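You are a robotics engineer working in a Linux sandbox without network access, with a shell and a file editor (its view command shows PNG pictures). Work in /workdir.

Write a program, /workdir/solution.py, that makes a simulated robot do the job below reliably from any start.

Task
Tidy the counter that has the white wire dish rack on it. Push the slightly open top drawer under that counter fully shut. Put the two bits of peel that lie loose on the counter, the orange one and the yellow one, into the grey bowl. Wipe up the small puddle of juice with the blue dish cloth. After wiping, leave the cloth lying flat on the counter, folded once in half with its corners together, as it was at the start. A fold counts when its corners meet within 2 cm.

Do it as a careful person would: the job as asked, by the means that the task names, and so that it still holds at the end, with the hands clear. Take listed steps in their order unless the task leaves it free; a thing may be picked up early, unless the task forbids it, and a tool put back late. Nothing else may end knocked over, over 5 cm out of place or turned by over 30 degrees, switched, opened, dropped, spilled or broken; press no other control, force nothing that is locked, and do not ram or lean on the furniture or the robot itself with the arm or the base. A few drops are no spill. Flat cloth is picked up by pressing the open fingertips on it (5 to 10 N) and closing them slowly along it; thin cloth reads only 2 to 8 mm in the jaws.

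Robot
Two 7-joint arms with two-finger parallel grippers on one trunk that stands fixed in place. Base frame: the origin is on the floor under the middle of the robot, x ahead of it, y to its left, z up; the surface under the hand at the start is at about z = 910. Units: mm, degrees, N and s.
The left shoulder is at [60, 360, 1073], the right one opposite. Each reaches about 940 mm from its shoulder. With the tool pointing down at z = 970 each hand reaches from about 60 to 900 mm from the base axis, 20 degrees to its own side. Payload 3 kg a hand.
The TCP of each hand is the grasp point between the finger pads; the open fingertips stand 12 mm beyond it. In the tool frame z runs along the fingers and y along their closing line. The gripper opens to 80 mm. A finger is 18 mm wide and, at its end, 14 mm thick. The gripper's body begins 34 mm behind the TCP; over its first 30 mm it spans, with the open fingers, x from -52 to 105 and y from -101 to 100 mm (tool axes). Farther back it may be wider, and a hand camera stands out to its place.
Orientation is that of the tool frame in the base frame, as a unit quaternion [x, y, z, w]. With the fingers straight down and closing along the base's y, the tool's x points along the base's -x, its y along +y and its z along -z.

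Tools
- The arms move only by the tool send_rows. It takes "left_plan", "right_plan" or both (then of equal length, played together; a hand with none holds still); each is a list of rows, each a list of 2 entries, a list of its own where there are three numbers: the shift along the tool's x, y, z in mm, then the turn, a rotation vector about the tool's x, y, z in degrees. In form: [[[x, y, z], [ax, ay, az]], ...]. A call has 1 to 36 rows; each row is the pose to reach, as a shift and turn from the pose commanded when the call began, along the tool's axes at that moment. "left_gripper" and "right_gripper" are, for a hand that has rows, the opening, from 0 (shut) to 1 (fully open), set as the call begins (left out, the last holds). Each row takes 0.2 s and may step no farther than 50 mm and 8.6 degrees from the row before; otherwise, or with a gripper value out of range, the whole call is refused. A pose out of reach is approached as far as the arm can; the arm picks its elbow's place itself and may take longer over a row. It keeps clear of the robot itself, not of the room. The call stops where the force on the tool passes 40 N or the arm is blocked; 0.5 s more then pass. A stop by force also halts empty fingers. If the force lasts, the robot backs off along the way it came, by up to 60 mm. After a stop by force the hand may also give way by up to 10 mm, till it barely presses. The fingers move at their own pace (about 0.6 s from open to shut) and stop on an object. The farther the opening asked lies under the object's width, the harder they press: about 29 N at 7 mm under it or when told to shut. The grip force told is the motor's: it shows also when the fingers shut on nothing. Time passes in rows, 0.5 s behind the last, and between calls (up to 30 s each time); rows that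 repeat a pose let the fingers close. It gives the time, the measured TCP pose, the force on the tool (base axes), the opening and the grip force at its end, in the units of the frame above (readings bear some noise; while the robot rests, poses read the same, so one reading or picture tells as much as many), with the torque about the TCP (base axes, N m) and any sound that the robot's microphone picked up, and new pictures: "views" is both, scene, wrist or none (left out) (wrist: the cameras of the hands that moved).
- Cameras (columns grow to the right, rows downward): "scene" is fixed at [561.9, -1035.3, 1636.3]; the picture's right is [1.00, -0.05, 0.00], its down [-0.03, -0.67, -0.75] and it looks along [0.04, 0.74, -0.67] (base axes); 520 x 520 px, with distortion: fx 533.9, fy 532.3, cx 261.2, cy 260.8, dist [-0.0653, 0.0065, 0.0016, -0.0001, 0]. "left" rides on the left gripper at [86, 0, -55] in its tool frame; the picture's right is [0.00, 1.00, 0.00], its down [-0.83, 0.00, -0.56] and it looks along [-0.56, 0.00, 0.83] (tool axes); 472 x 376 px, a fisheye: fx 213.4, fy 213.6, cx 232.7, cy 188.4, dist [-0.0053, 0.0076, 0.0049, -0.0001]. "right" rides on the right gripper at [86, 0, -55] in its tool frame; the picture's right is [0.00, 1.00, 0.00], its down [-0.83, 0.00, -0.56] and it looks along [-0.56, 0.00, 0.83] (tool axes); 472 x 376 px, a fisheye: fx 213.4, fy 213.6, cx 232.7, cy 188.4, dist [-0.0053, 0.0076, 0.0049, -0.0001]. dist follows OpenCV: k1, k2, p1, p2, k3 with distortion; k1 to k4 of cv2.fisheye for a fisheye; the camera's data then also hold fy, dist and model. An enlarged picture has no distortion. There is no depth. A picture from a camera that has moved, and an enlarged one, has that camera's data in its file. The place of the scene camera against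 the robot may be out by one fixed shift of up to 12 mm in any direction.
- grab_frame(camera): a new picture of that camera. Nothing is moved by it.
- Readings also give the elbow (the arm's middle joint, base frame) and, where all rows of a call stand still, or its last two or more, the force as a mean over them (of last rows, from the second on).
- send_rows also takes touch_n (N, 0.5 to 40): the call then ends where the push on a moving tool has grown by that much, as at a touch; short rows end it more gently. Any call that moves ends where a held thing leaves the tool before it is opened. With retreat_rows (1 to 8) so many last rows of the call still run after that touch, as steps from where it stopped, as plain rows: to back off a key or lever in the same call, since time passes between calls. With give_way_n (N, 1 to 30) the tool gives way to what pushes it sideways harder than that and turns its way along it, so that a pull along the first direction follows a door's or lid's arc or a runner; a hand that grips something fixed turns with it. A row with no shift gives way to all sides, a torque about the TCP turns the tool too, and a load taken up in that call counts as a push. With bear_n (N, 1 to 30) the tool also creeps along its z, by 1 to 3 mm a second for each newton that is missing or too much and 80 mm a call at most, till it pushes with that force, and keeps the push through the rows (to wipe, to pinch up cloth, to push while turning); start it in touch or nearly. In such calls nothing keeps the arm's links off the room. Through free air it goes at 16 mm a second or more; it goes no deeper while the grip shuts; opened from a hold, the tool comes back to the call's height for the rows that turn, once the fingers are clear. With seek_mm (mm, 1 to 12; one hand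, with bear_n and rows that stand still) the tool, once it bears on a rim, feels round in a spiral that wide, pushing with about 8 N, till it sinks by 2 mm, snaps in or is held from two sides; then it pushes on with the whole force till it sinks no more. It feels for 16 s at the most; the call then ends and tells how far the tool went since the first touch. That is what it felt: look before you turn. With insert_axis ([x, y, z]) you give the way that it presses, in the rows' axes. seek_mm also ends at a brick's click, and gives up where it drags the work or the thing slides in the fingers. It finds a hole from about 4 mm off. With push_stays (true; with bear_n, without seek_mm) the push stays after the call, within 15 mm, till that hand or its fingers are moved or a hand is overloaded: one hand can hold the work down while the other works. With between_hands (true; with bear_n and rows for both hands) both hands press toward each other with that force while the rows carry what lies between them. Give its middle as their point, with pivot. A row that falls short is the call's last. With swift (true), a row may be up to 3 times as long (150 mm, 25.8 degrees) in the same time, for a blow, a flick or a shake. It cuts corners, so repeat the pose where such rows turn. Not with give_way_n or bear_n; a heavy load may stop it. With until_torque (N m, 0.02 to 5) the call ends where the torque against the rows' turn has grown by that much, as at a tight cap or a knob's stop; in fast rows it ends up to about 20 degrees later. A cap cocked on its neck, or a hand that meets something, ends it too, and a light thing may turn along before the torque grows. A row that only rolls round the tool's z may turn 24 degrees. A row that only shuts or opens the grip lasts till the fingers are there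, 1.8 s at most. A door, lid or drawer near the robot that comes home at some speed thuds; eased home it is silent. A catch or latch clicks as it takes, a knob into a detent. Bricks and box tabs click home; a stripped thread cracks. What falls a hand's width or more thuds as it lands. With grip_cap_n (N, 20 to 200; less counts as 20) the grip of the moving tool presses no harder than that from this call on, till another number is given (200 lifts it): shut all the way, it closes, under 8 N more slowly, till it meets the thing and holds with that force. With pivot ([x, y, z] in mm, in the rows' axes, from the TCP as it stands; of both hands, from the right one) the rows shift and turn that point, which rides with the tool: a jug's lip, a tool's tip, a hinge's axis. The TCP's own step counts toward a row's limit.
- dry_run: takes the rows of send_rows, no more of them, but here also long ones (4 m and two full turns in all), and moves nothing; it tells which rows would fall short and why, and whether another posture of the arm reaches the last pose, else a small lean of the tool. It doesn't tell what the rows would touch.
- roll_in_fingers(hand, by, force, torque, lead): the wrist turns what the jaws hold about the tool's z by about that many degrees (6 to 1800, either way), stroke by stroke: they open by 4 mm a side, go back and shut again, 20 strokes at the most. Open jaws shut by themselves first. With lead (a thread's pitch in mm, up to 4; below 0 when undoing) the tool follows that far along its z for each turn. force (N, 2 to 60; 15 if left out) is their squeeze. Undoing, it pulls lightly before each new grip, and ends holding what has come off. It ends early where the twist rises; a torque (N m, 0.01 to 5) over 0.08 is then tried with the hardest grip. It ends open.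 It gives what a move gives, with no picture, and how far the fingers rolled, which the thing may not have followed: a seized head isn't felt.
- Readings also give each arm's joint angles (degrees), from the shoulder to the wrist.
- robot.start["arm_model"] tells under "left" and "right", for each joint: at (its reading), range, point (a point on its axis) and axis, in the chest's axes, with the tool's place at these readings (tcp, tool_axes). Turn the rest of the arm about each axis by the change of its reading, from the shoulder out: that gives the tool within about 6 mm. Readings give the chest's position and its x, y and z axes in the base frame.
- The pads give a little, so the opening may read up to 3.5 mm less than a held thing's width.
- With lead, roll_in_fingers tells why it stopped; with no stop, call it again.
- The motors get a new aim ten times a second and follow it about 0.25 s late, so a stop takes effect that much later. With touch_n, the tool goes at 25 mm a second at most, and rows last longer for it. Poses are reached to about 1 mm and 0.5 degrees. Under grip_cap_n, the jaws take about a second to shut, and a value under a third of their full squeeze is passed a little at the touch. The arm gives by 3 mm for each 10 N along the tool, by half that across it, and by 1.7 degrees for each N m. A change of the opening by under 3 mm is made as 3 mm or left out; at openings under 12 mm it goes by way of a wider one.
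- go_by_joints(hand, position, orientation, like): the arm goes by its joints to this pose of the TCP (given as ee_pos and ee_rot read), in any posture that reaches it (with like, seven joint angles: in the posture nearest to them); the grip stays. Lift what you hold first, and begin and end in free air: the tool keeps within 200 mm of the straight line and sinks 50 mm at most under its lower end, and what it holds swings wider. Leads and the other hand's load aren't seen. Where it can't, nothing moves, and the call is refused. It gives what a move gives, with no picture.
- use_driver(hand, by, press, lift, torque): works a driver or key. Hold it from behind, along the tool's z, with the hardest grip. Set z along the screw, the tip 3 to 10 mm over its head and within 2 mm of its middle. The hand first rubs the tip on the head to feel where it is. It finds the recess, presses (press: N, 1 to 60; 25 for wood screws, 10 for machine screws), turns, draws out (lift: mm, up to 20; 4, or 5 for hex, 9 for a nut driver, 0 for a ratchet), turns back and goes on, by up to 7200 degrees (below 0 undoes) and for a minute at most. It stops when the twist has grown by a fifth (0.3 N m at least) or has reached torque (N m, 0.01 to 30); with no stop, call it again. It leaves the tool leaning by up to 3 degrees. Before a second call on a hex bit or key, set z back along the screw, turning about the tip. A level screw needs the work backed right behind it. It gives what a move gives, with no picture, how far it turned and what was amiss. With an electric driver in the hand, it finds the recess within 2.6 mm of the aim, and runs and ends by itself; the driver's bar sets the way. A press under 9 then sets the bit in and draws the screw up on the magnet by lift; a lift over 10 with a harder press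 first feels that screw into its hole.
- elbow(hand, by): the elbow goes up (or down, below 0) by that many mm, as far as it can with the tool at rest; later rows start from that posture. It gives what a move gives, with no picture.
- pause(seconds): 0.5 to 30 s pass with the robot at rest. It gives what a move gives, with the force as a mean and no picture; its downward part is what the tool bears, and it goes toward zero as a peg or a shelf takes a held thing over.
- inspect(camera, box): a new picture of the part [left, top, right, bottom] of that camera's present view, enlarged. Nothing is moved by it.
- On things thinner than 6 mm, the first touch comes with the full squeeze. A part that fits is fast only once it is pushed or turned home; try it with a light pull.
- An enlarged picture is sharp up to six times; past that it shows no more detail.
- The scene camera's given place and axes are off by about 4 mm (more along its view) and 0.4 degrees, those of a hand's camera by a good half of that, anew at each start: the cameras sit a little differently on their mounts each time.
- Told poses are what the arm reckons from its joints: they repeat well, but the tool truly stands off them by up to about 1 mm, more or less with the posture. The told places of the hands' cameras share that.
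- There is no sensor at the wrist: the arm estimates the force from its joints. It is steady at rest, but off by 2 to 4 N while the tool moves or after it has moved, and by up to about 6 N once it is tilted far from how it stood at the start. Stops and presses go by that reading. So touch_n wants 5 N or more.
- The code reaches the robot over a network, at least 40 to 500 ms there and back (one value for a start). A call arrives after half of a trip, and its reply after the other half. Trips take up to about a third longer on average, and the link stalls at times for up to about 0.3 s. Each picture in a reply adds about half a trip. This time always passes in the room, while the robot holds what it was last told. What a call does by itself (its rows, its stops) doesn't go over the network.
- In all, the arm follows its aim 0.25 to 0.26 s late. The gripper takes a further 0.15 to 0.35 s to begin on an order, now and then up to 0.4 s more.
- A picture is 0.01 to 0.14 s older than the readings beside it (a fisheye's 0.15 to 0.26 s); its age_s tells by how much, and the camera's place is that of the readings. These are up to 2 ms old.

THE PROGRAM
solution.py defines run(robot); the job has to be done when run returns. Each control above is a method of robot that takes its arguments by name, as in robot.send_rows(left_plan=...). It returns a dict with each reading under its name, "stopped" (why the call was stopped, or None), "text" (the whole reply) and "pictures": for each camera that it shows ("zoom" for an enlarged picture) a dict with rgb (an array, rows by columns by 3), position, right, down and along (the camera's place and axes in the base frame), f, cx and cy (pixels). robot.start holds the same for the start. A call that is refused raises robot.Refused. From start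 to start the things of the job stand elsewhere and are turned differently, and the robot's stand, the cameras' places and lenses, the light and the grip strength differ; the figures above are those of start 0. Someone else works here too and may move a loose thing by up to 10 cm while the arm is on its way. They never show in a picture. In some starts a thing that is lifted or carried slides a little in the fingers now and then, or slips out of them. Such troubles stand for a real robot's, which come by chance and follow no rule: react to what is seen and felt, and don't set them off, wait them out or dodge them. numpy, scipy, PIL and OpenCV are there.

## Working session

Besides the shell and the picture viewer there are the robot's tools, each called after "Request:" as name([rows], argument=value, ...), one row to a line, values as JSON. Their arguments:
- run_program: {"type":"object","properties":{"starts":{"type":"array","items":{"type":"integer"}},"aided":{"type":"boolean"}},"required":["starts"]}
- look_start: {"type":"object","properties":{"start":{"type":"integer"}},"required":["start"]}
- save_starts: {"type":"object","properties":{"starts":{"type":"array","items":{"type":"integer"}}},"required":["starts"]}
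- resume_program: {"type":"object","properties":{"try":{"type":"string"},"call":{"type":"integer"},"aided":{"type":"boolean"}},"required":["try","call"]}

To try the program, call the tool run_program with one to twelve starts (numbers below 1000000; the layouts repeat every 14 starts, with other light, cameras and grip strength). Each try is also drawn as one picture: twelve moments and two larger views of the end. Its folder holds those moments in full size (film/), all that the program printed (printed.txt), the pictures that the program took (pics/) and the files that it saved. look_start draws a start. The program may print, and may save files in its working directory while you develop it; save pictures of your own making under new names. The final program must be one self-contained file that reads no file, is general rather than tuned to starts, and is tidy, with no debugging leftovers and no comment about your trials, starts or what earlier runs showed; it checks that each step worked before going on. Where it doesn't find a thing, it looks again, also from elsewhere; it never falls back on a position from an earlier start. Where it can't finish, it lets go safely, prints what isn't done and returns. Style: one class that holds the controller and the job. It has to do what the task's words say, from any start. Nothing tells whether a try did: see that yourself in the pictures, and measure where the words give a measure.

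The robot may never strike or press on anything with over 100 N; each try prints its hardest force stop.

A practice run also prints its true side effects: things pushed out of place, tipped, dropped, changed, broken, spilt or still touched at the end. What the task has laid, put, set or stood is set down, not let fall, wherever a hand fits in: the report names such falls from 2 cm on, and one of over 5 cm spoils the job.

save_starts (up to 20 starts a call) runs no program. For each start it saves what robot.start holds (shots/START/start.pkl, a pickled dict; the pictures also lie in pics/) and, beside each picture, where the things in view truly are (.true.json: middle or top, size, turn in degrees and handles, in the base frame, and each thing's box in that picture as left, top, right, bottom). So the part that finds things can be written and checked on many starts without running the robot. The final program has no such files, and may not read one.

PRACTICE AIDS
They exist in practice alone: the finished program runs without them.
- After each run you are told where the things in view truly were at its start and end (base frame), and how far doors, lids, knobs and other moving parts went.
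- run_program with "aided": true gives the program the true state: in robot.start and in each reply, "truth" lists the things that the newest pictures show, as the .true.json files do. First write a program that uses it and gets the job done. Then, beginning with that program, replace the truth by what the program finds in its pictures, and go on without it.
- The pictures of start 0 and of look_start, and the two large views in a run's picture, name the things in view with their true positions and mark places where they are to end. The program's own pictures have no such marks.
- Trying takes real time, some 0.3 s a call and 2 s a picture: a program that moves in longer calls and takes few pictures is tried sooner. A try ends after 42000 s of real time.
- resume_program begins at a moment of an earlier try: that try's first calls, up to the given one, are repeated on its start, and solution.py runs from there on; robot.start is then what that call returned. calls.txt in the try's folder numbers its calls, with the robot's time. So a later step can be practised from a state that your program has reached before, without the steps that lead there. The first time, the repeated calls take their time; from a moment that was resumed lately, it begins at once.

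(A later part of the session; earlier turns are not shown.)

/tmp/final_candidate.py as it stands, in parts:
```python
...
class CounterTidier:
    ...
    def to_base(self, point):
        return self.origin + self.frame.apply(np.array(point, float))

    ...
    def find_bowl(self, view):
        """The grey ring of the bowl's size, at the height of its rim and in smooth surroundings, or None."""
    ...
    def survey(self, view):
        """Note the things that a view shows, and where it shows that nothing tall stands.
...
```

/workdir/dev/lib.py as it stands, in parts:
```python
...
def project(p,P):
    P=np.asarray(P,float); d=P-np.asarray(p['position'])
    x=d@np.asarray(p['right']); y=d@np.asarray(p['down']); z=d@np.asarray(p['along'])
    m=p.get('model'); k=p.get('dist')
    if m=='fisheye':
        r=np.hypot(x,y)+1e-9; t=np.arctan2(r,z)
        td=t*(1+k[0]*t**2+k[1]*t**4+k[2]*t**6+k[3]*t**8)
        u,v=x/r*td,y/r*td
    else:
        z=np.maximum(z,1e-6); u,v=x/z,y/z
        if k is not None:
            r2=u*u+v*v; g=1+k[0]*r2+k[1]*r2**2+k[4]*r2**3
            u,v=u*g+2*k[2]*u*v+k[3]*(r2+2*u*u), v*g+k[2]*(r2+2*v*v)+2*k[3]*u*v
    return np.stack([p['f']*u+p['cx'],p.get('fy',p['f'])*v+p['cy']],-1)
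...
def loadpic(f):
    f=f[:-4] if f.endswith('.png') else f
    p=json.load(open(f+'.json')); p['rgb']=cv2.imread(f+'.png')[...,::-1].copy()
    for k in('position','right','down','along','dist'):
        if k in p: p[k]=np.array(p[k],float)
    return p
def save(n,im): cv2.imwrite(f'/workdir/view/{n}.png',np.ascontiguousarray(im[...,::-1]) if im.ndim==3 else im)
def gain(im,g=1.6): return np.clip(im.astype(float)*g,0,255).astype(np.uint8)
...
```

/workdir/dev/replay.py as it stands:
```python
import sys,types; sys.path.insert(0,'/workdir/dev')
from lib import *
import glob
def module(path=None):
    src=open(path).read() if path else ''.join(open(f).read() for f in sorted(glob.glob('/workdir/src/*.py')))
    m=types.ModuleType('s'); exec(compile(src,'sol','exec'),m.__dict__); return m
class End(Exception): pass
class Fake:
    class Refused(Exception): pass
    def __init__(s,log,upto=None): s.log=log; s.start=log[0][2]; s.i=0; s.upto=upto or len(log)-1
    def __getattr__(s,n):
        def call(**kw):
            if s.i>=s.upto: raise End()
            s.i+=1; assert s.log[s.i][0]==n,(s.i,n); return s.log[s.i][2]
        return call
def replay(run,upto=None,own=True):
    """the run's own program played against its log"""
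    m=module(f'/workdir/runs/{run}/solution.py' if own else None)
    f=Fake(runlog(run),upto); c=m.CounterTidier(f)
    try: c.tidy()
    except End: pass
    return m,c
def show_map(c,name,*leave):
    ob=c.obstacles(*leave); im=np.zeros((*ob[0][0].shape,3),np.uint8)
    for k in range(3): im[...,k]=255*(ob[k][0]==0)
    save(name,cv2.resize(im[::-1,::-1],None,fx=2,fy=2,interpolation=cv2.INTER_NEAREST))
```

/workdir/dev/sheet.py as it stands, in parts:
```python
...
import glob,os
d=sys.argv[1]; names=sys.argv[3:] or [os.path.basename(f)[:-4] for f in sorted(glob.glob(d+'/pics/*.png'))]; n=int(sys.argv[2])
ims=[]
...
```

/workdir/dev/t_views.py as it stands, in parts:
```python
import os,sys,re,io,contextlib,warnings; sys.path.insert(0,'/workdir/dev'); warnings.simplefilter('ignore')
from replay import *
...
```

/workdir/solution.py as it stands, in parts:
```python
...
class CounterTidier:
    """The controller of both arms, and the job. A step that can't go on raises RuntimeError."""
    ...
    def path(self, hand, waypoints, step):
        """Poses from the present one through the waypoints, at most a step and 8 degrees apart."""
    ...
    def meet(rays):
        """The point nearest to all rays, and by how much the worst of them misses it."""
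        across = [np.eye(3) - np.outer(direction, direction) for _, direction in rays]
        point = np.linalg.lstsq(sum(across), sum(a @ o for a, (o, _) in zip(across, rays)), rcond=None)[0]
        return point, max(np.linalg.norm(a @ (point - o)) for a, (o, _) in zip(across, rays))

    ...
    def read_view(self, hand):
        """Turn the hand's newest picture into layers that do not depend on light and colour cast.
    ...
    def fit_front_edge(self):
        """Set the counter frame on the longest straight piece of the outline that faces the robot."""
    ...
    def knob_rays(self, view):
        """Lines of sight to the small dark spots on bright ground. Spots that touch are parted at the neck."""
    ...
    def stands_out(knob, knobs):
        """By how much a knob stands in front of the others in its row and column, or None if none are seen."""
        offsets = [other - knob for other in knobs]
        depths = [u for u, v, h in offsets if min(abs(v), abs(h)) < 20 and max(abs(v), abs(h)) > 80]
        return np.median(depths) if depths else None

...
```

Request:
run_program(starts=[6006,6007,6008,6009,6010,6011,6012,6013,6014,6017,6019,6026])

```text
start 6006: the program ran to its end; ended at 190 s after 59 calls; force stops 0; side effects: none; picture: runs/018_start6006/film.png
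truly, at the start (base frame, mm): towel cabinet top drawer middle [763.0, 126.0, 761.0], slid to 60.0 (shut 0.0, open 400.0); orange peel middle [683.0, -196.0, 922.0], turned -168.0 degrees; scrap bowl top [656.0, -346.0, 920.0], turned 24.0 degrees; lemon rind middle [630.0, -122.0, 922.0], turned 179.0 degrees; dish cloth middle [710.0, 151.0, 921.0], its own corners [[599.0, 206.0, 918.0], [599.0, 202.0, 925.0], [819.0, 200.0, 924.0], [819.0, 204.0, 918.0]], 52% lying open; sink counter top [895.0, -165.0, 915.0], turned -90.0 degrees; scrap bowl middle [656.0, -346.0, 938.0], turned 24.0 degrees; potato peel middle [656.0, -346.0, 927.0], turned 24.0 degrees; mug middle [704.0, -570.0, 963.0], turned -150.0 degrees
truly, at the end (base frame, mm): towel cabinet top drawer middle [823.0, 126.0, 761.0], slid to 0.0 (shut 0.0, open 400.0); orange peel middle [663.0, -365.0, 931.0], turned -143.0 degrees; scrap bowl top [656.0, -346.0, 920.0], turned 24.0 degrees; lemon rind middle [665.0, -323.0, 932.0], turned -177.0 degrees; dish cloth middle [710.0, 146.0, 921.0], its own corners [[600.0, 203.0, 918.0], [601.0, 199.0, 925.0], [820.0, 192.0, 924.0], [820.0, 197.0, 918.0]], 52% lying open; sink counter top [895.0, -165.0, 915.0], turned -90.0 degrees; scrap bowl middle [656.0, -346.0, 938.0], turned 24.0 degrees; potato peel middle [655.0, -345.0, 927.0], turned 23.0 degrees; mug middle [704.0, -570.0, 963.0], turned -150.0 degrees
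truly, parts that move: towel cabinet top drawer slides from 0 (shut) to 400 (open) mm: 60 at the start, -0 to 60 on the way, 0 at the end; towel cabinet second drawer slides from 0 (shut) to 400 (open) mm: 0 at the start, 0 to 0 on the way, 0 at the end; towel cabinet third drawer slides from 0 (shut) to 400 (open) mm: 0 at the start, 0 to 0 on the way, 0 at the end; cutlery cabinet top drawer slides from 0 (shut) to 400 (open) mm: 0 at the start, 0 to 0 on the way, 0 at the end; cutlery cabinet second drawer slides from 0 (shut) to 400 (open) mm: 0 at the start, 0 to 0 on the way, 0 at the end; dishwasher power button slides from 0 (shut) to 2 (open) mm: -0 at the start, -0 to -0 on the way, -0 at the end
The counter is tidy.

start 6007: the program ran to its end; ended at 183 s after 59 calls; force stops 0; side effects: none; picture: runs/018_start6007/film.png
truly, at the start (base frame, mm): towel cabinet top drawer middle [763.0, 76.0, 761.0], slid to 60.0 (shut 0.0, open 400.0); orange peel middle [641.0, -207.0, 922.0], turned -136.0 degrees; scrap bowl top [761.0, -374.0, 920.0], turned 85.0 degrees; lemon rind middle [633.0, -303.0, 922.0], turned -140.0 degrees; dish cloth middle [710.0, 101.0, 921.0], its own corners [[599.0, 156.0, 918.0], [599.0, 152.0, 925.0], [819.0, 150.0, 924.0], [819.0, 154.0, 918.0]], 52% lying open; sink counter top [895.0, -215.0, 915.0], turned -90.0 degrees; scrap bowl middle [761.0, -374.0, 938.0], turned 85.0 degrees; potato peel middle [761.0, -374.0, 927.0], turned 85.0 degrees; mug middle [704.0, -619.0, 963.0], turned -150.0 degrees
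truly, at the end (base frame, mm): towel cabinet top drawer middle [823.0, 76.0, 761.0], slid to -0.0 (shut 0.0, open 400.0); orange peel middle [780.0, -383.0, 927.0], turned -125.0 degrees; scrap bowl top [761.0, -374.0, 920.0], turned 85.0 degrees; lemon rind middle [774.0, -349.0, 926.0], turned 141.0 degrees; dish cloth middle [708.0, 96.0, 921.0], its own corners [[598.0, 153.0, 918.0], [598.0, 149.0, 925.0], [818.0, 142.0, 924.0], [817.0, 146.0, 918.0]], 53% lying open; sink counter top [895.0, -215.0, 915.0], turned -90.0 degrees; mug middle [704.0, -619.0, 963.0], turned -150.0 degrees; potato peel middle [753.0, -373.0, 927.0], turned 83.0 degrees; scrap bowl middle [761.0, -374.0, 938.0], turned 85.0 degrees
truly, parts that move: towel cabinet top drawer slides from 0 (shut) to 400 (open) mm: 60 at the start, -0 to 60 on the way, -0 at the end; towel cabinet second drawer slides from 0 (shut) to 400 (open) mm: 0 at the start, 0 to 0 on the way, 0 at the end; towel cabinet third drawer slides from 0 (shut) to 400 (open) mm: 0 at the start, 0 to 0 on the way, 0 at the end; cutlery cabinet top drawer slides from 0 (shut) to 400 (open) mm: 0 at the start, 0 to 0 on the way, 0 at the end; cutlery cabinet second drawer slides from 0 (shut) to 400 (open) mm: 0 at the start, 0 to 0 on the way, 0 at the end
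The counter is tidy.

start 6008: the program ran to its end; ended at 214 s after 66 calls; force stops 0; side effects: none; picture: runs/018_start6008/film.png
truly, at the start (base frame, mm): towel cabinet top drawer middle [763.0, 26.0, 761.0], slid to 60.0 (shut 0.0, open 400.0); orange peel middle [721.0, -196.0, 922.0], turned 74.0 degrees; scrap bowl top [694.0, -440.0, 920.0], turned -90.0 degrees; lemon rind middle [635.0, -41.0, 922.0], turned 145.0 degrees; dish cloth middle [710.0, 51.0, 921.0], its own corners [[599.0, 106.0, 918.0], [599.0, 102.0, 925.0], [819.0, 100.0, 924.0], [819.0, 104.0, 918.0]], 52% lying open; sink counter top [895.0, -265.0, 915.0], turned -90.0 degrees; scrap bowl middle [694.0, -440.0, 938.0], turned -90.0 degrees; potato peel middle [694.0, -440.0, 927.0], turned -90.0 degrees
truly, at the end (base frame, mm): towel cabinet top drawer middle [823.0, 26.0, 761.0], slid to 0.0 (shut 0.0, open 400.0); orange peel middle [716.0, -444.0, 931.0], turned 88.0 degrees; scrap bowl top [695.0, -439.0, 920.0], turned -90.0 degrees; lemon rind middle [696.0, -414.0, 928.0], turned -15.0 degrees; dish cloth middle [710.0, 43.0, 921.0], its own corners [[600.0, 100.0, 918.0], [600.0, 96.0, 925.0], [820.0, 89.0, 924.0], [820.0, 93.0, 918.0]], 50% lying open; sink counter top [895.0, -265.0, 915.0], turned -90.0 degrees; scrap bowl middle [695.0, -439.0, 938.0], turned -90.0 degrees; potato peel middle [693.0, -440.0, 927.0], turned -90.0 degrees; mug middle [704.0, -670.0, 963.0], turned -150.0 degrees
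truly, parts that move: towel cabinet top drawer slides from 0 (shut) to 400 (open) mm: 60 at the start, -0 to 60 on the way, 0 at the end; towel cabinet second drawer slides from 0 (shut) to 400 (open) mm: 0 at the start, 0 to 0 on the way, 0 at the end; towel cabinet third drawer slides from 0 (shut) to 400 (open) mm: 0 at the start, 0 to 0 on the way, 0 at the end; cutlery cabinet top drawer slides from 0 (shut) to 400 (open) mm: 0 at the start, 0 to 0 on the way, 0 at the end; cutlery cabinet second drawer slides from 0 (shut) to 400 (open) mm: 0 at the start, 0 to 0 on the way, 0 at the end; dishwasher power button slides from 0 (shut) to 2 (open) mm: -0 at the start, -0 to -0 on the way, -0 at the end
The counter is tidy.

start 6009: the program ran to its end; ended at 176 s after 58 calls; force stops 0; side effects: none; picture: runs/018_start6009/film.png
truly, at the start (base frame, mm): towel cabinet top drawer middle [763.0, 26.0, 761.0], slid to 60.0 (shut 0.0, open 400.0); orange peel middle [765.0, -215.0, 922.0], turned -97.0 degrees; scrap bowl top [678.0, -458.0, 920.0], turned -14.0 degrees; lemon rind middle [666.0, -194.0, 922.0], turned 52.0 degrees; dish cloth middle [710.0, 51.0, 921.0], its own corners [[599.0, 106.0, 918.0], [599.0, 102.0, 925.0], [819.0, 100.0, 924.0], [819.0, 104.0, 918.0]], 52% lying open; sink counter top [895.0, -265.0, 915.0], turned -90.0 degrees; scrap bowl middle [678.0, -458.0, 938.0], turned -14.0 degrees; potato peel middle [678.0, -458.0, 927.0], turned -14.0 degrees
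truly, at the end (base frame, mm): towel cabinet top drawer middle [823.0, 26.0, 761.0], slid to 0.0 (shut 0.0, open 400.0); orange peel middle [702.0, -458.0, 934.0], turned -64.0 degrees; scrap bowl top [678.0, -458.0, 920.0], turned -14.0 degrees; lemon rind middle [674.0, -475.0, 932.0], turned -4.0 degrees; dish cloth middle [712.0, 44.0, 921.0], its own corners [[602.0, 102.0, 918.0], [602.0, 98.0, 925.0], [822.0, 90.0, 924.0], [822.0, 94.0, 918.0]], 52% lying open; sink counter top [895.0, -265.0, 915.0], turned -90.0 degrees; scrap bowl middle [678.0, -458.0, 938.0], turned -14.0 degrees; potato peel middle [678.0, -458.0, 927.0], turned -16.0 degrees; mug middle [704.0, -669.0, 963.0], turned -150.0 degrees
truly, parts that move: towel cabinet top drawer slides from 0 (shut) to 400 (open) mm: 60 at the start, -0 to 60 on the way, 0 at the end; towel cabinet second drawer slides from 0 (shut) to 400 (open) mm: 0 at the start, 0 to 0 on the way, 0 at the end; towel cabinet third drawer slides from 0 (shut) to 400 (open) mm: 0 at the start, 0 to 0 on the way, 0 at the end; cutlery cabinet top drawer slides from 0 (shut) to 400 (open) mm: 0 at the start, 0 to 0 on the way, 0 at the end; cutlery cabinet second drawer slides from 0 (shut) to 400 (open) mm: 0 at the start, 0 to 0 on the way, 0 at the end; dishwasher power button slides from 0 (shut) to 2 (open) mm: -0 at the start, -0 to -0 on the way, -0 at the end
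The counter is tidy.

start 6010: the program ran to its end; ended at 189 s after 59 calls; force stops 0; side effects: none; picture: runs/018_start6010/film.png
truly, at the start (base frame, mm): towel cabinet top drawer middle [763.0, 76.0, 761.0], slid to 60.0 (shut 0.0, open 400.0); orange peel middle [732.0, -257.0, 922.0], turned -112.0 degrees; scrap bowl top [868.0, -322.0, 920.0], turned -7.0 degrees; lemon rind middle [722.0, -197.0, 922.0], turned -20.0 degrees; dish cloth middle [710.0, 101.0, 921.0], its own corners [[599.0, 156.0, 918.0], [599.0, 152.0, 925.0], [819.0, 150.0, 924.0], [819.0, 154.0, 918.0]], 52% lying open; sink counter top [895.0, -215.0, 915.0], turned -90.0 degrees
truly, at the end (base frame, mm): towel cabinet top drawer middle [823.0, 76.0, 761.0], slid to 0.0 (shut 0.0, open 400.0); orange peel middle [900.0, -322.0, 929.0], turned -97.0 degrees; scrap bowl top [868.0, -322.0, 920.0], turned -7.0 degrees; lemon rind middle [856.0, -335.0, 932.0], turned -16.0 degrees; dish cloth middle [709.0, 96.0, 921.0], its own corners [[599.0, 153.0, 918.0], [600.0, 149.0, 925.0], [819.0, 142.0, 924.0], [819.0, 146.0, 918.0]], 53% lying open; sink counter top [895.0, -215.0, 915.0], turned -90.0 degrees; mug middle [704.0, -620.0, 963.0], turned -150.0 degrees
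truly, parts that move: towel cabinet top drawer slides from 0 (shut) to 400 (open) mm: 60 at the start, -0 to 60 on the way, 0 at the end; towel cabinet second drawer slides from 0 (shut) to 400 (open) mm: 0 at the start, 0 to 0 on the way, 0 at the end; towel cabinet third drawer slides from 0 (shut) to 400 (open) mm: 0 at the start, 0 to 0 on the way, 0 at the end; cutlery cabinet top drawer slides from 0 (shut) to 400 (open) mm: 0 at the start, 0 to 0 on the way, 0 at the end; cutlery cabinet second drawer slides from 0 (shut) to 400 (open) mm: 0 at the start, 0 to 0 on the way, 0 at the end; hand soap pump slides from 0 (shut) to 16 (open) mm: -0 at the start, -0 to -0 on the way, -0 at the end
The counter is tidy.

start 6011: the program ran to its end; ended at 201 s after 59 calls; force stops 0; side effects: none; picture: runs/018_start6011/film.png
truly, at the start (base frame, mm): towel cabinet top drawer middle [763.0, 76.0, 761.0], slid to 60.0 (shut 0.0, open 400.0); orange peel middle [622.0, -67.0, 922.0], turned 173.0 degrees; scrap bowl top [739.0, -323.0, 920.0], turned 12.0 degrees; lemon rind middle [686.0, -168.0, 922.0], turned 71.0 degrees; dish cloth middle [710.0, 101.0, 921.0], its own corners [[599.0, 156.0, 918.0], [599.0, 152.0, 925.0], [819.0, 150.0, 924.0], [819.0, 154.0, 918.0]], 52% lying open; sink counter top [895.0, -215.0, 915.0], turned -90.0 degrees; scrap bowl middle [739.0, -323.0, 938.0], turned 12.0 degrees; potato peel middle [739.0, -323.0, 927.0], turned 12.0 degrees
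truly, at the end (base frame, mm): towel cabinet top drawer middle [823.0, 76.0, 761.0], slid to -0.0 (shut 0.0, open 400.0); orange peel middle [745.0, -342.0, 931.0], turned -169.0 degrees; scrap bowl top [739.0, -323.0, 920.0], turned 12.0 degrees; lemon rind middle [732.0, -302.0, 931.0], turned 25.0 degrees; dish cloth middle [709.0, 96.0, 921.0], its own corners [[599.0, 153.0, 918.0], [600.0, 149.0, 925.0], [819.0, 142.0, 924.0], [819.0, 146.0, 918.0]], 53% lying open; sink counter top [895.0, -215.0, 915.0], turned -90.0 degrees; mug middle [704.0, -620.0, 963.0], turned -150.0 degrees; scrap bowl middle [739.0, -323.0, 938.0], turned 12.0 degrees; potato peel middle [739.0, -322.0, 927.0], turned 12.0 degrees
truly, parts that move: towel cabinet top drawer slides from 0 (shut) to 400 (open) mm: 60 at the start, -0 to 60 on the way, -0 at the end; towel cabinet second drawer slides from 0 (shut) to 400 (open) mm: 0 at the start, 0 to 0 on the way, 0 at the end; towel cabinet third drawer slides from 0 (shut) to 400 (open) mm: 0 at the start, 0 to 0 on the way, 0 at the end; cutlery cabinet top drawer slides from 0 (shut) to 400 (open) mm: 0 at the start, 0 to 0 on the way, 0 at the end; cutlery cabinet second drawer slides from 0 (shut) to 400 (open) mm: 0 at the start, 0 to 0 on the way, 0 at the end
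The counter is tidy.

start 6012: the program ran to its end; ended at 207 s after 66 calls; force stops 0; side effects: none; picture: runs/018_start6012/film.png
truly, at the start (base frame, mm): towel cabinet top drawer middle [629.0, -451.0, 761.0], slid to 60.0 (shut 0.0, open 400.0); orange peel middle [419.0, -494.0, 922.0], turned -93.0 degrees; scrap bowl top [216.0, -820.0, 920.0], turned 132.0 degrees; lemon rind middle [276.0, -725.0, 922.0], turned 79.0 degrees; dish cloth middle [609.0, -395.0, 921.0], its own corners [[569.0, -278.0, 918.0], [567.0, -281.0, 925.0], [721.0, -438.0, 924.0], [724.0, -435.0, 918.0]], 52% lying open; sink counter top [516.0, -750.0, 915.0], turned -135.0 degrees
truly, at the end (base frame, mm): towel cabinet top drawer middle [671.0, -493.0, 761.0], slid to 0.0 (shut 0.0, open 400.0); orange peel middle [235.0, -820.0, 931.0], turned -78.0 degrees; scrap bowl top [216.0, -820.0, 920.0], turned 132.0 degrees; lemon rind middle [206.0, -836.0, 933.0], turned 100.0 degrees; dish cloth middle [605.0, -398.0, 921.0], its own corners [[566.0, -280.0, 918.0], [564.0, -283.0, 925.0], [715.0, -443.0, 924.0], [718.0, -439.0, 918.0]], 53% lying open; sink counter top [516.0, -750.0, 915.0], turned -135.0 degrees
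truly, parts that move: towel cabinet top drawer slides from 0 (shut) to 400 (open) mm: 60 at the start, -0 to 60 on the way, 0 at the end; towel cabinet second drawer slides from 0 (shut) to 400 (open) mm: 0 at the start, 0 to 0 on the way, 0 at the end; towel cabinet third drawer slides from 0 (shut) to 400 (open) mm: 0 at the start, 0 to 0 on the way, 0 at the end; cutlery cabinet top drawer slides from 0 (shut) to 400 (open) mm: 0 at the start, 0 to 0 on the way, 0 at the end; dishwasher power button slides from 0 (shut) to 2 (open) mm: -0 at the start, -0 to -0 on the way, -0 at the end; cutlery cabinet second drawer slides from 0 (shut) to 400 (open) mm: 0 at the start, 0 to 0 on the way, 0 at the end; dishwasher program dial turns from 0 (shut) to 240 (open) degrees: 0 at the start, 0 to 0 on the way, 0 at the end
The counter is tidy.

start 6013: the program ran to its end; ended at 213 s after 66 calls; force stops 0; side effects: none; picture: runs/018_start6013/film.png
truly, at the start (base frame, mm): towel cabinet top drawer middle [813.0, 26.0, 761.0], slid to 60.0 (shut 0.0, open 400.0); orange peel middle [773.0, -384.0, 922.0], turned 153.0 degrees; scrap bowl top [701.0, -510.0, 920.0], turned 23.0 degrees; lemon rind middle [794.0, -216.0, 922.0], turned -111.0 degrees; dish cloth middle [760.0, 51.0, 921.0], its own corners [[649.0, 106.0, 918.0], [649.0, 102.0, 925.0], [869.0, 100.0, 924.0], [869.0, 104.0, 918.0]], 52% lying open; sink counter top [945.0, -265.0, 915.0], turned -90.0 degrees
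truly, at the end (base frame, mm): towel cabinet top drawer middle [873.0, 26.0, 761.0], slid to -0.0 (shut 0.0, open 400.0); orange peel middle [712.0, -491.0, 932.0], turned -169.0 degrees; scrap bowl top [701.0, -510.0, 920.0], turned 23.0 degrees; lemon rind middle [703.0, -532.0, 926.0], turned -8.0 degrees; dish cloth middle [761.0, 45.0, 921.0], its own corners [[651.0, 102.0, 918.0], [652.0, 98.0, 925.0], [871.0, 90.0, 924.0], [871.0, 94.0, 918.0]], 51% lying open; sink counter top [945.0, -265.0, 915.0], turned -90.0 degrees; scrap bowl middle [701.0, -510.0, 938.0], turned 23.0 degrees; potato peel middle [700.0, -511.0, 927.0], turned 19.0 degrees
truly, parts that move: towel cabinet top drawer slides from 0 (shut) to 400 (open) mm: 60 at the start, -0 to 60 on the way, -0 at the end; towel cabinet second drawer slides from 0 (shut) to 400 (open) mm: 0 at the start, 0 to 0 on the way, 0 at the end; towel cabinet third drawer slides from 0 (shut) to 400 (open) mm: 0 at the start, 0 to 0 on the way, 0 at the end; cutlery cabinet top drawer slides from 0 (shut) to 400 (open) mm: 0 at the start, 0 to 0 on the way, 0 at the end; dishwasher power button slides from 0 (shut) to 2 (open) mm: -0 at the start, -0 to -0 on the way, -0 at the end; cutlery cabinet second drawer slides from 0 (shut) to 400 (open) mm: 0 at the start, 0 to 0 on the way, 0 at the end; dishwasher program dial turns from 0 (shut) to 240 (open) degrees: 0 at the start, 0 to 0 on the way, 0 at the end
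The counter is tidy.

start 6014: the program ran to its end; ended at 177 s after 58 calls; force stops 0; side effects: none; picture: runs/018_start6014/film.png
truly, at the start (base frame, mm): towel cabinet top drawer middle [763.0, 76.0, 761.0], slid to 60.0 (shut 0.0, open 400.0); orange peel middle [642.0, -2.0, 922.0], turned 154.0 degrees; scrap bowl top [675.0, -344.0, 920.0], turned -111.0 degrees; lemon rind middle [871.0, -318.0, 922.0], turned -58.0 degrees; dish cloth middle [710.0, 101.0, 921.0], its own corners [[599.0, 156.0, 918.0], [599.0, 152.0, 925.0], [819.0, 150.0, 924.0], [819.0, 154.0, 918.0]], 52% lying open; sink counter top [895.0, -215.0, 915.0], turned -90.0 degrees; scrap bowl middle [675.0, -344.0, 938.0], turned -111.0 degrees; potato peel middle [675.0, -344.0, 927.0], turned -111.0 degrees
truly, at the end (base frame, mm): towel cabinet top drawer middle [823.0, 76.0, 761.0], slid to 0.0 (shut 0.0, open 400.0); orange peel middle [694.0, -333.0, 930.0], turned 115.0 degrees; scrap bowl top [675.0, -344.0, 920.0], turned -111.0 degrees; lemon rind middle [694.0, -371.0, 931.0], turned -162.0 degrees; dish cloth middle [709.0, 95.0, 921.0], its own corners [[599.0, 152.0, 918.0], [599.0, 148.0, 925.0], [819.0, 142.0, 924.0], [819.0, 146.0, 918.0]], 53% lying open; sink counter top [895.0, -215.0, 915.0], turned -90.0 degrees; scrap bowl middle [675.0, -344.0, 938.0], turned -111.0 degrees; potato peel middle [671.0, -345.0, 927.0], turned -110.0 degrees; mug middle [704.0, -620.0, 963.0], turned -150.0 degrees
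truly, parts that move: towel cabinet top drawer slides from 0 (shut) to 400 (open) mm: 60 at the start, -0 to 60 on the way, 0 at the end; towel cabinet second drawer slides from 0 (shut) to 400 (open) mm: 0 at the start, 0 to 0 on the way, 0 at the end; towel cabinet third drawer slides from 0 (shut) to 400 (open) mm: 0 at the start, 0 to 0 on the way, 0 at the end; cutlery cabinet second drawer slides from 0 (shut) to 400 (open) mm: 0 at the start, 0 to 0 on the way, 0 at the end; hand soap pump slides from 0 (shut) to 16 (open) mm: -0 at the start, -0 to -0 on the way, -0 at the end
The counter is tidy.

start 6017: the program ran to its end; ended at 194 s after 59 calls; force stops 0; side effects: none; picture: runs/018_start6017/film.png
truly, at the start (base frame, mm): towel cabinet top drawer middle [763.0, 176.0, 761.0], slid to 60.0 (shut 0.0, open 400.0); orange peel middle [827.0, -140.0, 922.0], turned -67.0 degrees; scrap bowl top [731.0, -341.0, 920.0], turned -87.0 degrees; lemon rind middle [641.0, 64.0, 922.0], turned -168.0 degrees; dish cloth middle [710.0, 201.0, 921.0], its own corners [[599.0, 256.0, 918.0], [599.0, 252.0, 925.0], [819.0, 250.0, 924.0], [819.0, 254.0, 918.0]], 52% lying open; sink counter top [895.0, -115.0, 915.0], turned -90.0 degrees; scrap bowl middle [731.0, -341.0, 938.0], turned -87.0 degrees; potato peel middle [731.0, -341.0, 927.0], turned -87.0 degrees
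truly, at the end (base frame, mm): towel cabinet top drawer middle [823.0, 176.0, 761.0], slid to 0.0 (shut 0.0, open 400.0); orange peel middle [752.0, -335.0, 931.0], turned -54.0 degrees; scrap bowl top [731.0, -341.0, 920.0], turned -87.0 degrees; lemon rind middle [703.0, -346.0, 926.0], turned 91.0 degrees; dish cloth middle [709.0, 195.0, 921.0], its own corners [[599.0, 252.0, 918.0], [599.0, 248.0, 925.0], [819.0, 241.0, 924.0], [819.0, 245.0, 918.0]], 52% lying open; sink counter top [895.0, -115.0, 915.0], turned -90.0 degrees; mug middle [704.0, -520.0, 963.0], turned -150.0 degrees; scrap bowl middle [731.0, -341.0, 938.0], turned -87.0 degrees; potato peel middle [730.0, -341.0, 927.0], turned -87.0 degrees
truly, parts that move: towel cabinet top drawer slides from 0 (shut) to 400 (open) mm: 60 at the start, -0 to 60 on the way, 0 at the end; towel cabinet second drawer slides from 0 (shut) to 400 (open) mm: 0 at the start, 0 to 0 on the way, 0 at the end; towel cabinet third drawer slides from 0 (shut) to 400 (open) mm: 0 at the start, 0 to 0 on the way, 0 at the end; cutlery cabinet top drawer slides from 0 (shut) to 400 (open) mm: 0 at the start, 0 to 0 on the way, 0 at the end; hand soap pump slides from 0 (shut) to 16 (open) mm: -0 at the start, -0 to -0 on the way, -0 at the end; cutlery cabinet second drawer slides from 0 (shut) to 400 (open) mm: 0 at the start, 0 to 0 on the way, 0 at the end; dishwasher program dial turns from 0 (shut) to 240 (open) degrees: 0 at the start, 0 to 0 on the way, 0 at the end
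The counter is tidy.

start 6019: the program ran to its end; ended at 188 s after 58 calls; force stops 0; side effects: none; picture: runs/018_start6019/film.png
truly, at the start (base frame, mm): towel cabinet top drawer middle [763.0, 26.0, 761.0], slid to 60.0 (shut 0.0, open 400.0); orange peel middle [761.0, -252.0, 922.0], turned 37.0 degrees; scrap bowl top [650.0, -456.0, 920.0], turned 16.0 degrees; lemon rind middle [642.0, -267.0, 922.0], turned 128.0 degrees; dish cloth middle [710.0, 51.0, 921.0], its own corners [[599.0, 106.0, 918.0], [599.0, 102.0, 925.0], [819.0, 100.0, 924.0], [819.0, 104.0, 918.0]], 52% lying open; sink counter top [895.0, -265.0, 915.0], turned -90.0 degrees; scrap bowl middle [650.0, -456.0, 938.0], turned 16.0 degrees; potato peel middle [650.0, -456.0, 927.0], turned 16.0 degrees
truly, at the end (base frame, mm): towel cabinet top drawer middle [823.0, 26.0, 761.0], slid to 0.0 (shut 0.0, open 400.0); orange peel middle [667.0, -446.0, 935.0], turned 19.0 degrees; scrap bowl top [650.0, -456.0, 920.0], turned 16.0 degrees; lemon rind middle [660.0, -477.0, 931.0], turned -164.0 degrees; dish cloth middle [711.0, 45.0, 921.0], its own corners [[600.0, 102.0, 918.0], [601.0, 98.0, 925.0], [820.0, 92.0, 924.0], [820.0, 96.0, 918.0]], 51% lying open; sink counter top [895.0, -265.0, 915.0], turned -90.0 degrees; scrap bowl middle [650.0, -456.0, 938.0], turned 16.0 degrees; potato peel middle [649.0, -457.0, 927.0], turned 16.0 degrees; mug middle [704.0, -669.0, 963.0], turned -150.0 degrees
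truly, parts that move: towel cabinet top drawer slides from 0 (shut) to 400 (open) mm: 60 at the start, -0 to 60 on the way, 0 at the end; towel cabinet second drawer slides from 0 (shut) to 400 (open) mm: 0 at the start, 0 to 0 on the way, 0 at the end; towel cabinet third drawer slides from 0 (shut) to 400 (open) mm: 0 at the start, 0 to 0 on the way, 0 at the end; cutlery cabinet top drawer slides from 0 (shut) to 400 (open) mm: 0 at the start, 0 to 0 on the way, 0 at the end; cutlery cabinet second drawer slides from 0 (shut) to 400 (open) mm: 0 at the start, 0 to 0 on the way, 0 at the end; dishwasher power button slides from 0 (shut) to 2 (open) mm: -0 at the start, -0 to -0 on the way, -0 at the end
The counter is tidy.

start 6026: the program ran to its end; ended at 196 s after 58 calls; force stops 0; side effects: none; picture: runs/018_start6026/film.png
truly, at the start (base frame, mm): towel cabinet top drawer middle [629.0, -450.0, 761.0], slid to 60.0 (shut 0.0, open 400.0); orange peel middle [419.0, -494.0, 922.0], turned -93.0 degrees; scrap bowl top [216.0, -820.0, 920.0], turned 132.0 degrees; lemon rind middle [276.0, -725.0, 922.0], turned 79.0 degrees; dish cloth middle [609.0, -395.0, 921.0], its own corners [[569.0, -278.0, 918.0], [567.0, -281.0, 925.0], [721.0, -438.0, 924.0], [724.0, -435.0, 918.0]], 52% lying open; sink counter top [516.0, -750.0, 915.0], turned -135.0 degrees
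truly, at the end (base frame, mm): towel cabinet top drawer middle [671.0, -493.0, 761.0], slid to 0.0 (shut 0.0, open 400.0); orange peel middle [234.0, -811.0, 927.0], turned 111.0 degrees; scrap bowl top [216.0, -820.0, 920.0], turned 132.0 degrees; lemon rind middle [209.0, -837.0, 935.0], turned 90.0 degrees; dish cloth middle [603.0, -399.0, 921.0], its own corners [[565.0, -281.0, 918.0], [563.0, -285.0, 925.0], [713.0, -445.0, 924.0], [716.0, -442.0, 918.0]], 51% lying open; sink counter top [516.0, -750.0, 915.0], turned -135.0 degrees
truly, parts that move: towel cabinet top drawer slides from 0 (shut) to 400 (open) mm: 60 at the start, -0 to 60 on the way, 0 at the end; towel cabinet second drawer slides from 0 (shut) to 400 (open) mm: 0 at the start, 0 to 0 on the way, 0 at the end; towel cabinet third drawer slides from 0 (shut) to 400 (open) mm: 0 at the start, 0 to 0 on the way, 0 at the end; cutlery cabinet top drawer slides from 0 (shut) to 400 (open) mm: 0 at the start, 0 to 0 on the way, 0 at the end; dishwasher power button slides from 0 (shut) to 2 (open) mm: -0 at the start, -0 to -0 on the way, -0 at the end; cutlery cabinet second drawer slides from 0 (shut) to 400 (open) mm: 0 at the start, 0 to 0 on the way, 0 at the end; dishwasher program dial turns from 0 (shut) to 240 (open) degrees: 0 at the start, 0 to 0 on the way, 0 at the end
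The counter is tidy.
```

```bash
cd /workdir && md5sum solution.py runs/018_start6006/solution.py && cat > /tmp/fin.py <<'EOF'
import sys,glob,os; sys.path.insert(0,'/workdir/dev')
from lib import *
ims=[]
for d in sorted(glob.glob('/workdir/runs/018_*')):
    fs=sorted(f for f in glob.glob(d+'/pics/*.png') if 'scene' not in f)
    p=loadpic(fs[-2]); im=cv2.resize(gain(p['rgb'],1.3),None,fx=.8,fy=.8,interpolation=cv2.INTER_AREA)
    cv2.putText(im,d[-4:],(2,14),0,.5,(255,255,0)); ims.append(im)
save('end',np.vstack([np.hstack(ims[i:i+4]) for i in range(0,12,4)]))
rows=[]
for s in (6008,6012,6013):
    fs=sorted(f for f in glob.glob(f'/workdir/runs/018_start{s}/pics/*.png') if 'scene' not in f)
    row=[]
    for f in fs[6:-6]:
        p=loadpic(f)
        if p['position'][2]<1095:
            im=cv2.resize(gain(p['rgb'],1.3),None,fx=.55,fy=.55,interpolation=cv2.INTER_AREA)
            cv2.putText(im,f'{s} {os.path.basename(f)[:3]} z{p["position"][2]:.0f}',(2,12),0,.42,(255,255,0)); row.append(im)
    rows.append(row)
n=max(map(len,rows))
save('o',np.vstack([np.hstack(r+[r[0]*0]*(n-len(r))) for r in rows]))
EOF
python3 /tmp/fin.py
```

```text
30a4c10fe6426635d624624987a153cb  solution.py
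30a4c10fe6426635d624624987a153cb  runs/018_start6006/solution.py
```

View /workdir/view/end.png

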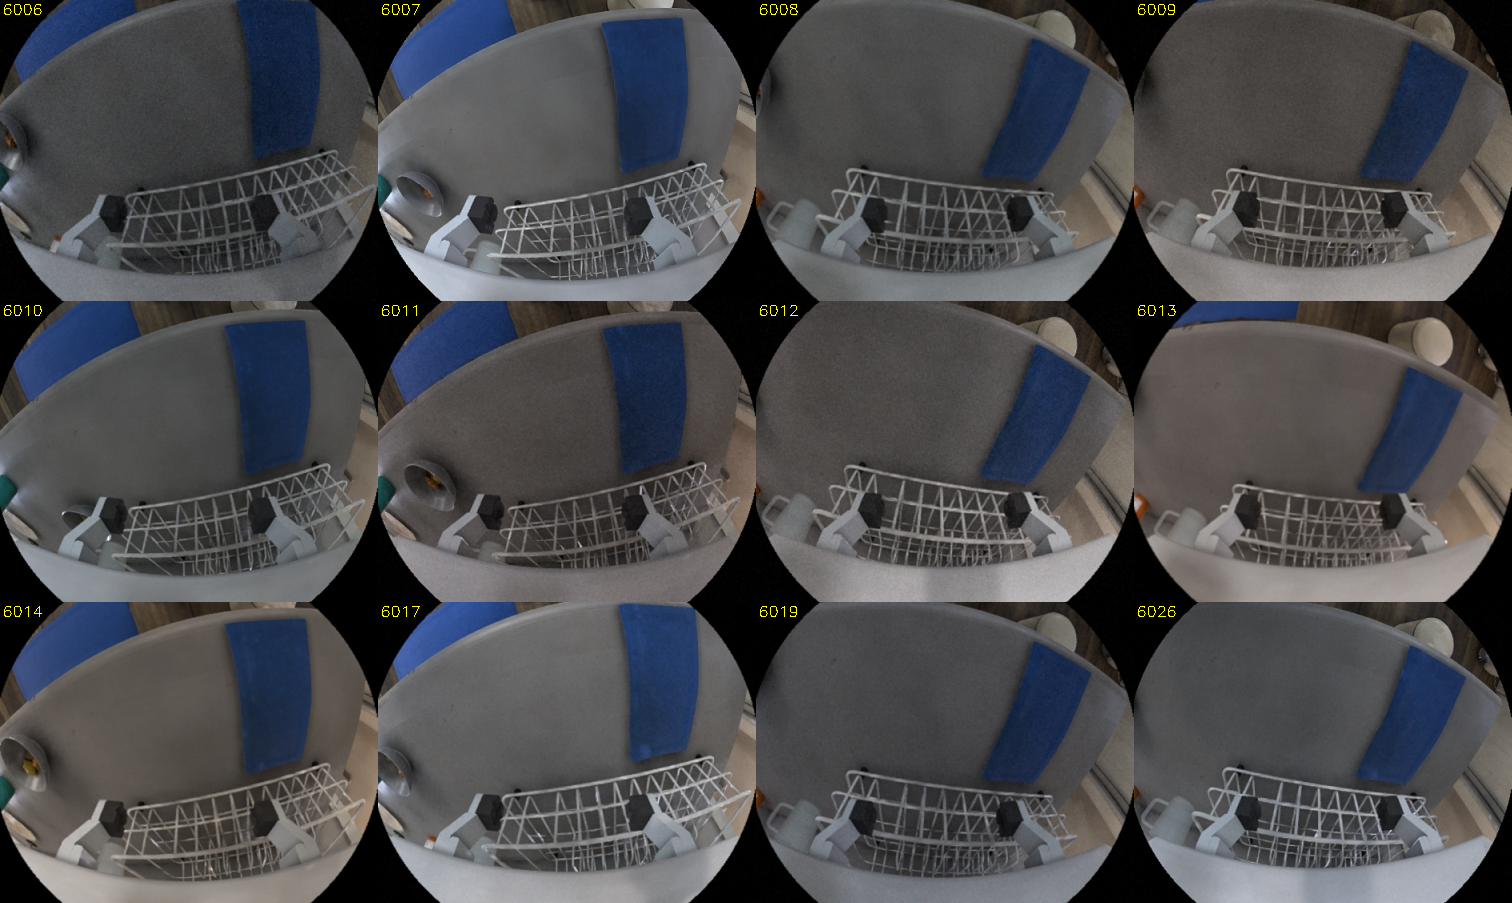

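View /workdir/view/o.png

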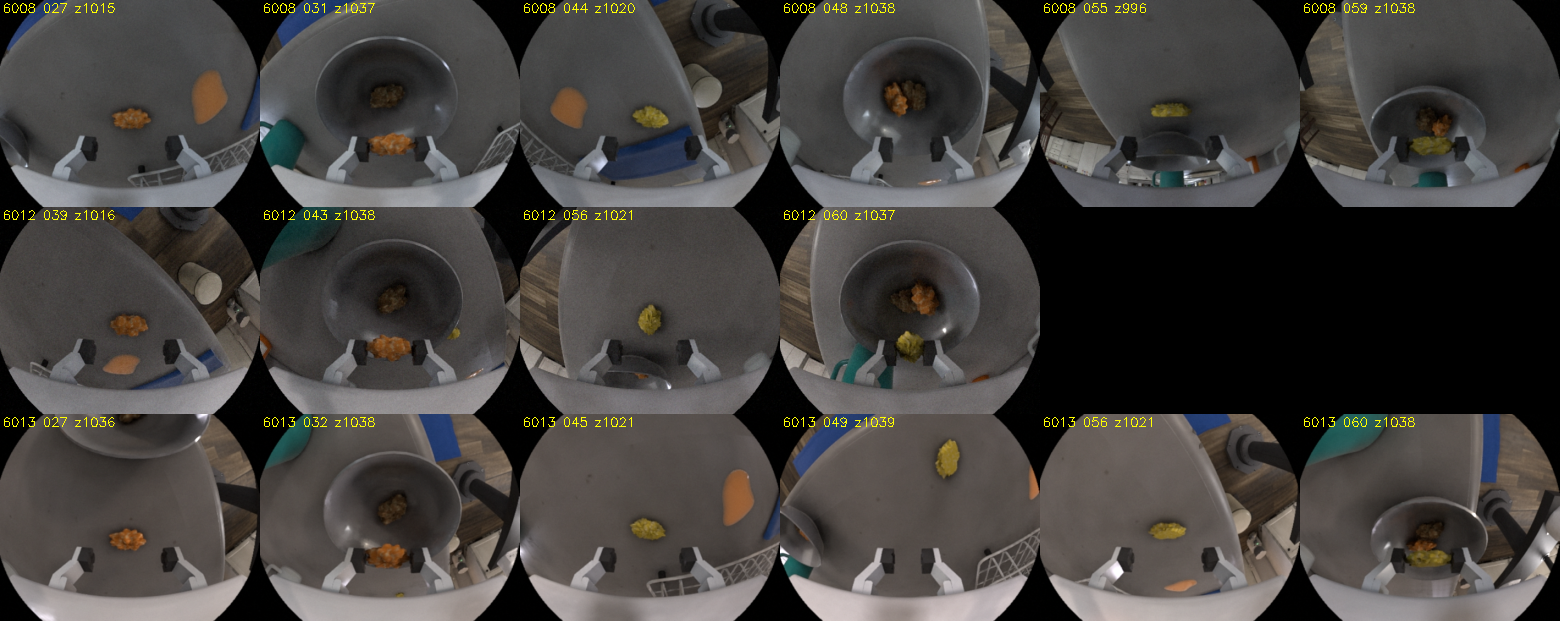

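```bash
cd /workdir && head -24 runs/018_start6012/calls.txt | tr '\n' ';'; echo; ls runs/018_start6012/pics/*.png | head -14 | xargs -n1 basename | tr '\n' ' '; echo; grep -c go_by_joints runs/018_*/calls.txt | tr '\n' ' '; cat > /tmp/k12.py <<'EOF'
import sys,glob,os,types; sys.path.insert(0,'/workdir/dev')
from replay import *
from scipy.spatial.transform import Rotation as R
m=module('/workdir/solution.py')
fs=sorted(f for f in glob.glob('/workdir/runs/018_start6012/pics/*.png') if 'scene' not in f)
def view(c,f):
    p=loadpic(f); hand='left' if 'left' in os.path.basename(f) else 'right'
    A=np.array([[0,1,0],[-.83,0,-.56],[-.56,0,.83]]); B=np.array([p['right'],p['down'],p['along']])
    rot=R.align_vectors(B,A)[0]
    c.state={'pictures':{hand:p},f'{hand}_ee_rot':rot.as_quat(),f'{hand}_ee_pos':p['position']-rot.apply([86,0,-55]),f'{hand}_grip_width':80.}
    return c.read_view(hand)
c=m.CounterTidier(types.SimpleNamespace(start={})); c.views=[view(c,f) for f in fs[:2]]; c.fit_front_edge()
print('frame yaw',c.frame.as_euler('xyz',degrees=True)[2].round(1))
for a,b in zip(fs[2:8:2],fs[3:8:2]):
    ra,rb=(c.knob_rays(view(c,f)) for f in (a,b))
    kn=[p for p,miss in (c.meet((x,y)) for x in ra for y in rb) if miss<5 and -140<p[0]<60 and -600<p[2]<-70]
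    print(os.path.basename(a),[(k.round().tolist(),None if c.stands_out(k,kn) is None else round(float(c.stands_out(k,kn)),1)) for k in kn])
EOF
python3 /tmp/k12.py
```

```text
1 2.3 s send_rows;2 4.3 s send_rows;3 6.4 s send_rows;4 10.2 s send_rows;5 12.6 s send_rows;6 18.0 s go_by_joints;7 20.7 s send_rows;8 25.9 s send_rows;9 31.2 s send_rows;10 34.8 s send_rows;11 40.2 s go_by_joints;12 41.6 s send_rows;13 43.7 s send_rows;14 47.2 s send_rows;15 51.2 s send_rows;16 56.8 s send_rows;17 59.8 s send_rows;18 62.3 s send_rows;19 65.9 s send_rows;20 71.5 s send_rows;21 74.9 s send_rows;22 77.9 s send_rows;23 81.3 s send_rows;24 85.0 s send_rows;
000_left.png 000_right.png 000_scene.png 002_left.png 003_left.png 018_right.png 019_right.png 020_right.png 022_right.png 023_right.png 025_right.png 026_right.png 028_right.png 029_right.png 
runs/018_start6006/calls.txt:2 runs/018_start6007/calls.txt:2 runs/018_start6008/calls.txt:2 runs/018_start6009/calls.txt:2 runs/018_start6010/calls.txt:2 runs/018_start6011/calls.txt:2 runs/018_start6012/calls.txt:2 runs/018_start6013/calls.txt:2 runs/018_start6014/calls.txt:2 runs/018_start6017/calls.txt:2 runs/018_start6019/calls.txt:2 runs/018_start6026/calls.txt:2 frame yaw -44.8
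002_left.png [([31.0, 121.0, -490.0], -0.6), ([34.0, -321.0, -489.0], -2.3), ([30.0, 122.0, -297.0], 0.6), ([31.0, -319.0, -296.0], 2.3), ([-31.0, 124.0, -133.0], 61.6), ([34.0, -323.0, -135.0], -3.1)]
018_right.png [([35.0, 125.0, -512.0], -2.9), ([34.0, 125.0, -311.0], 1.2), ([41.0, -338.0, -328.0], -3.7), ([40.0, -337.0, -155.0], -4.6), ([30.0, 125.0, -141.0], 4.5)]
020_right.png []
```

```bash
cd /workdir && cat > /tmp/p12.py <<'EOF'
exec(open('/tmp/k12.py').read().split("print('frame")[0])
ims=[]
for f in fs[:2]+fs[6:16]:
    v=view(c,f); c.views.append(v); c.survey(v); b=c.find_bowl(v)
    print(os.path.basename(f),v.pic['position'].round(),'ring',None if b is None else (c.to_base([*b.centre,0])[:2].round().tolist(),bool(b.clear)),[n for n,t in c.things.items() if t.view is v])
    im=cv2.resize(gain(v.pic['rgb'],1.3),None,fx=.55,fy=.55,interpolation=cv2.INTER_AREA); cv2.putText(im,os.path.basename(f)[:5],(2,12),0,.42,(255,255,0)); ims.append(im)
save('o',np.vstack([np.hstack(ims[i:i+6]) for i in (0,6)]))
EOF
python3 /tmp/p12.py
```

```text
000_left.png [ 398.  -31. 1337.] ring None ['cloth', 'orange peel', 'juice']
000_right.png [ 344. -507. 1315.] ring ([838.0, -333.0], False) ['cloth', 'orange peel', 'juice', 'bowl', 'yellow peel']
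020_right.png [ 713. -256. 1123.] ring ([659.0, -415.0], False) []
022_right.png [ 786. -372. 1125.] ring None []
023_right.png [ 781. -202. 1126.] ring None ['orange peel']
025_right.png [ 444. -388. 1126.] ring ([591.0, -750.0], False) ['cloth', 'orange peel', 'juice']
026_right.png [ 395. -565. 1126.] ring None ['orange peel', 'juice', 'yellow peel']
028_right.png [ 404. -685. 1126.] ring None ['orange peel', 'juice']
029_right.png [ 504. -548. 1126.] ring ([215.0, -831.0], False) []
031_right.png [ 320. -506. 1125.] ring ([216.0, -823.0], True) ['orange peel', 'juice', 'bowl', 'yellow peel']
032_right.png [ 171. -752. 1127.] ring ([220.0, -822.0], True) ['bowl', 'yellow peel']
034_right.png [ 348. -447. 1126.] ring None ['orange peel', 'juice', 'yellow peel']
```

View /workdir/view/o.png

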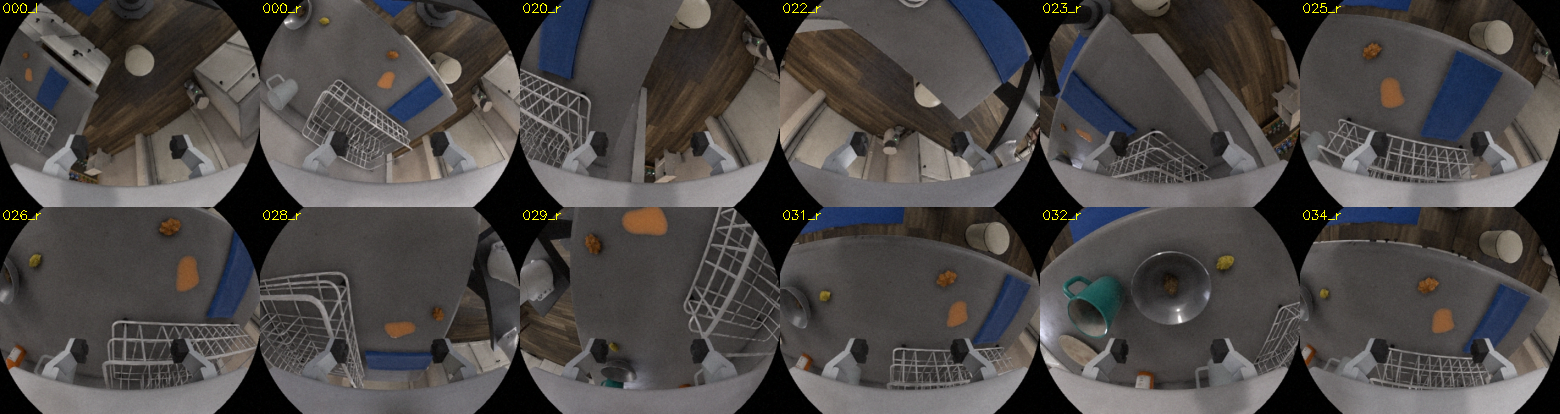

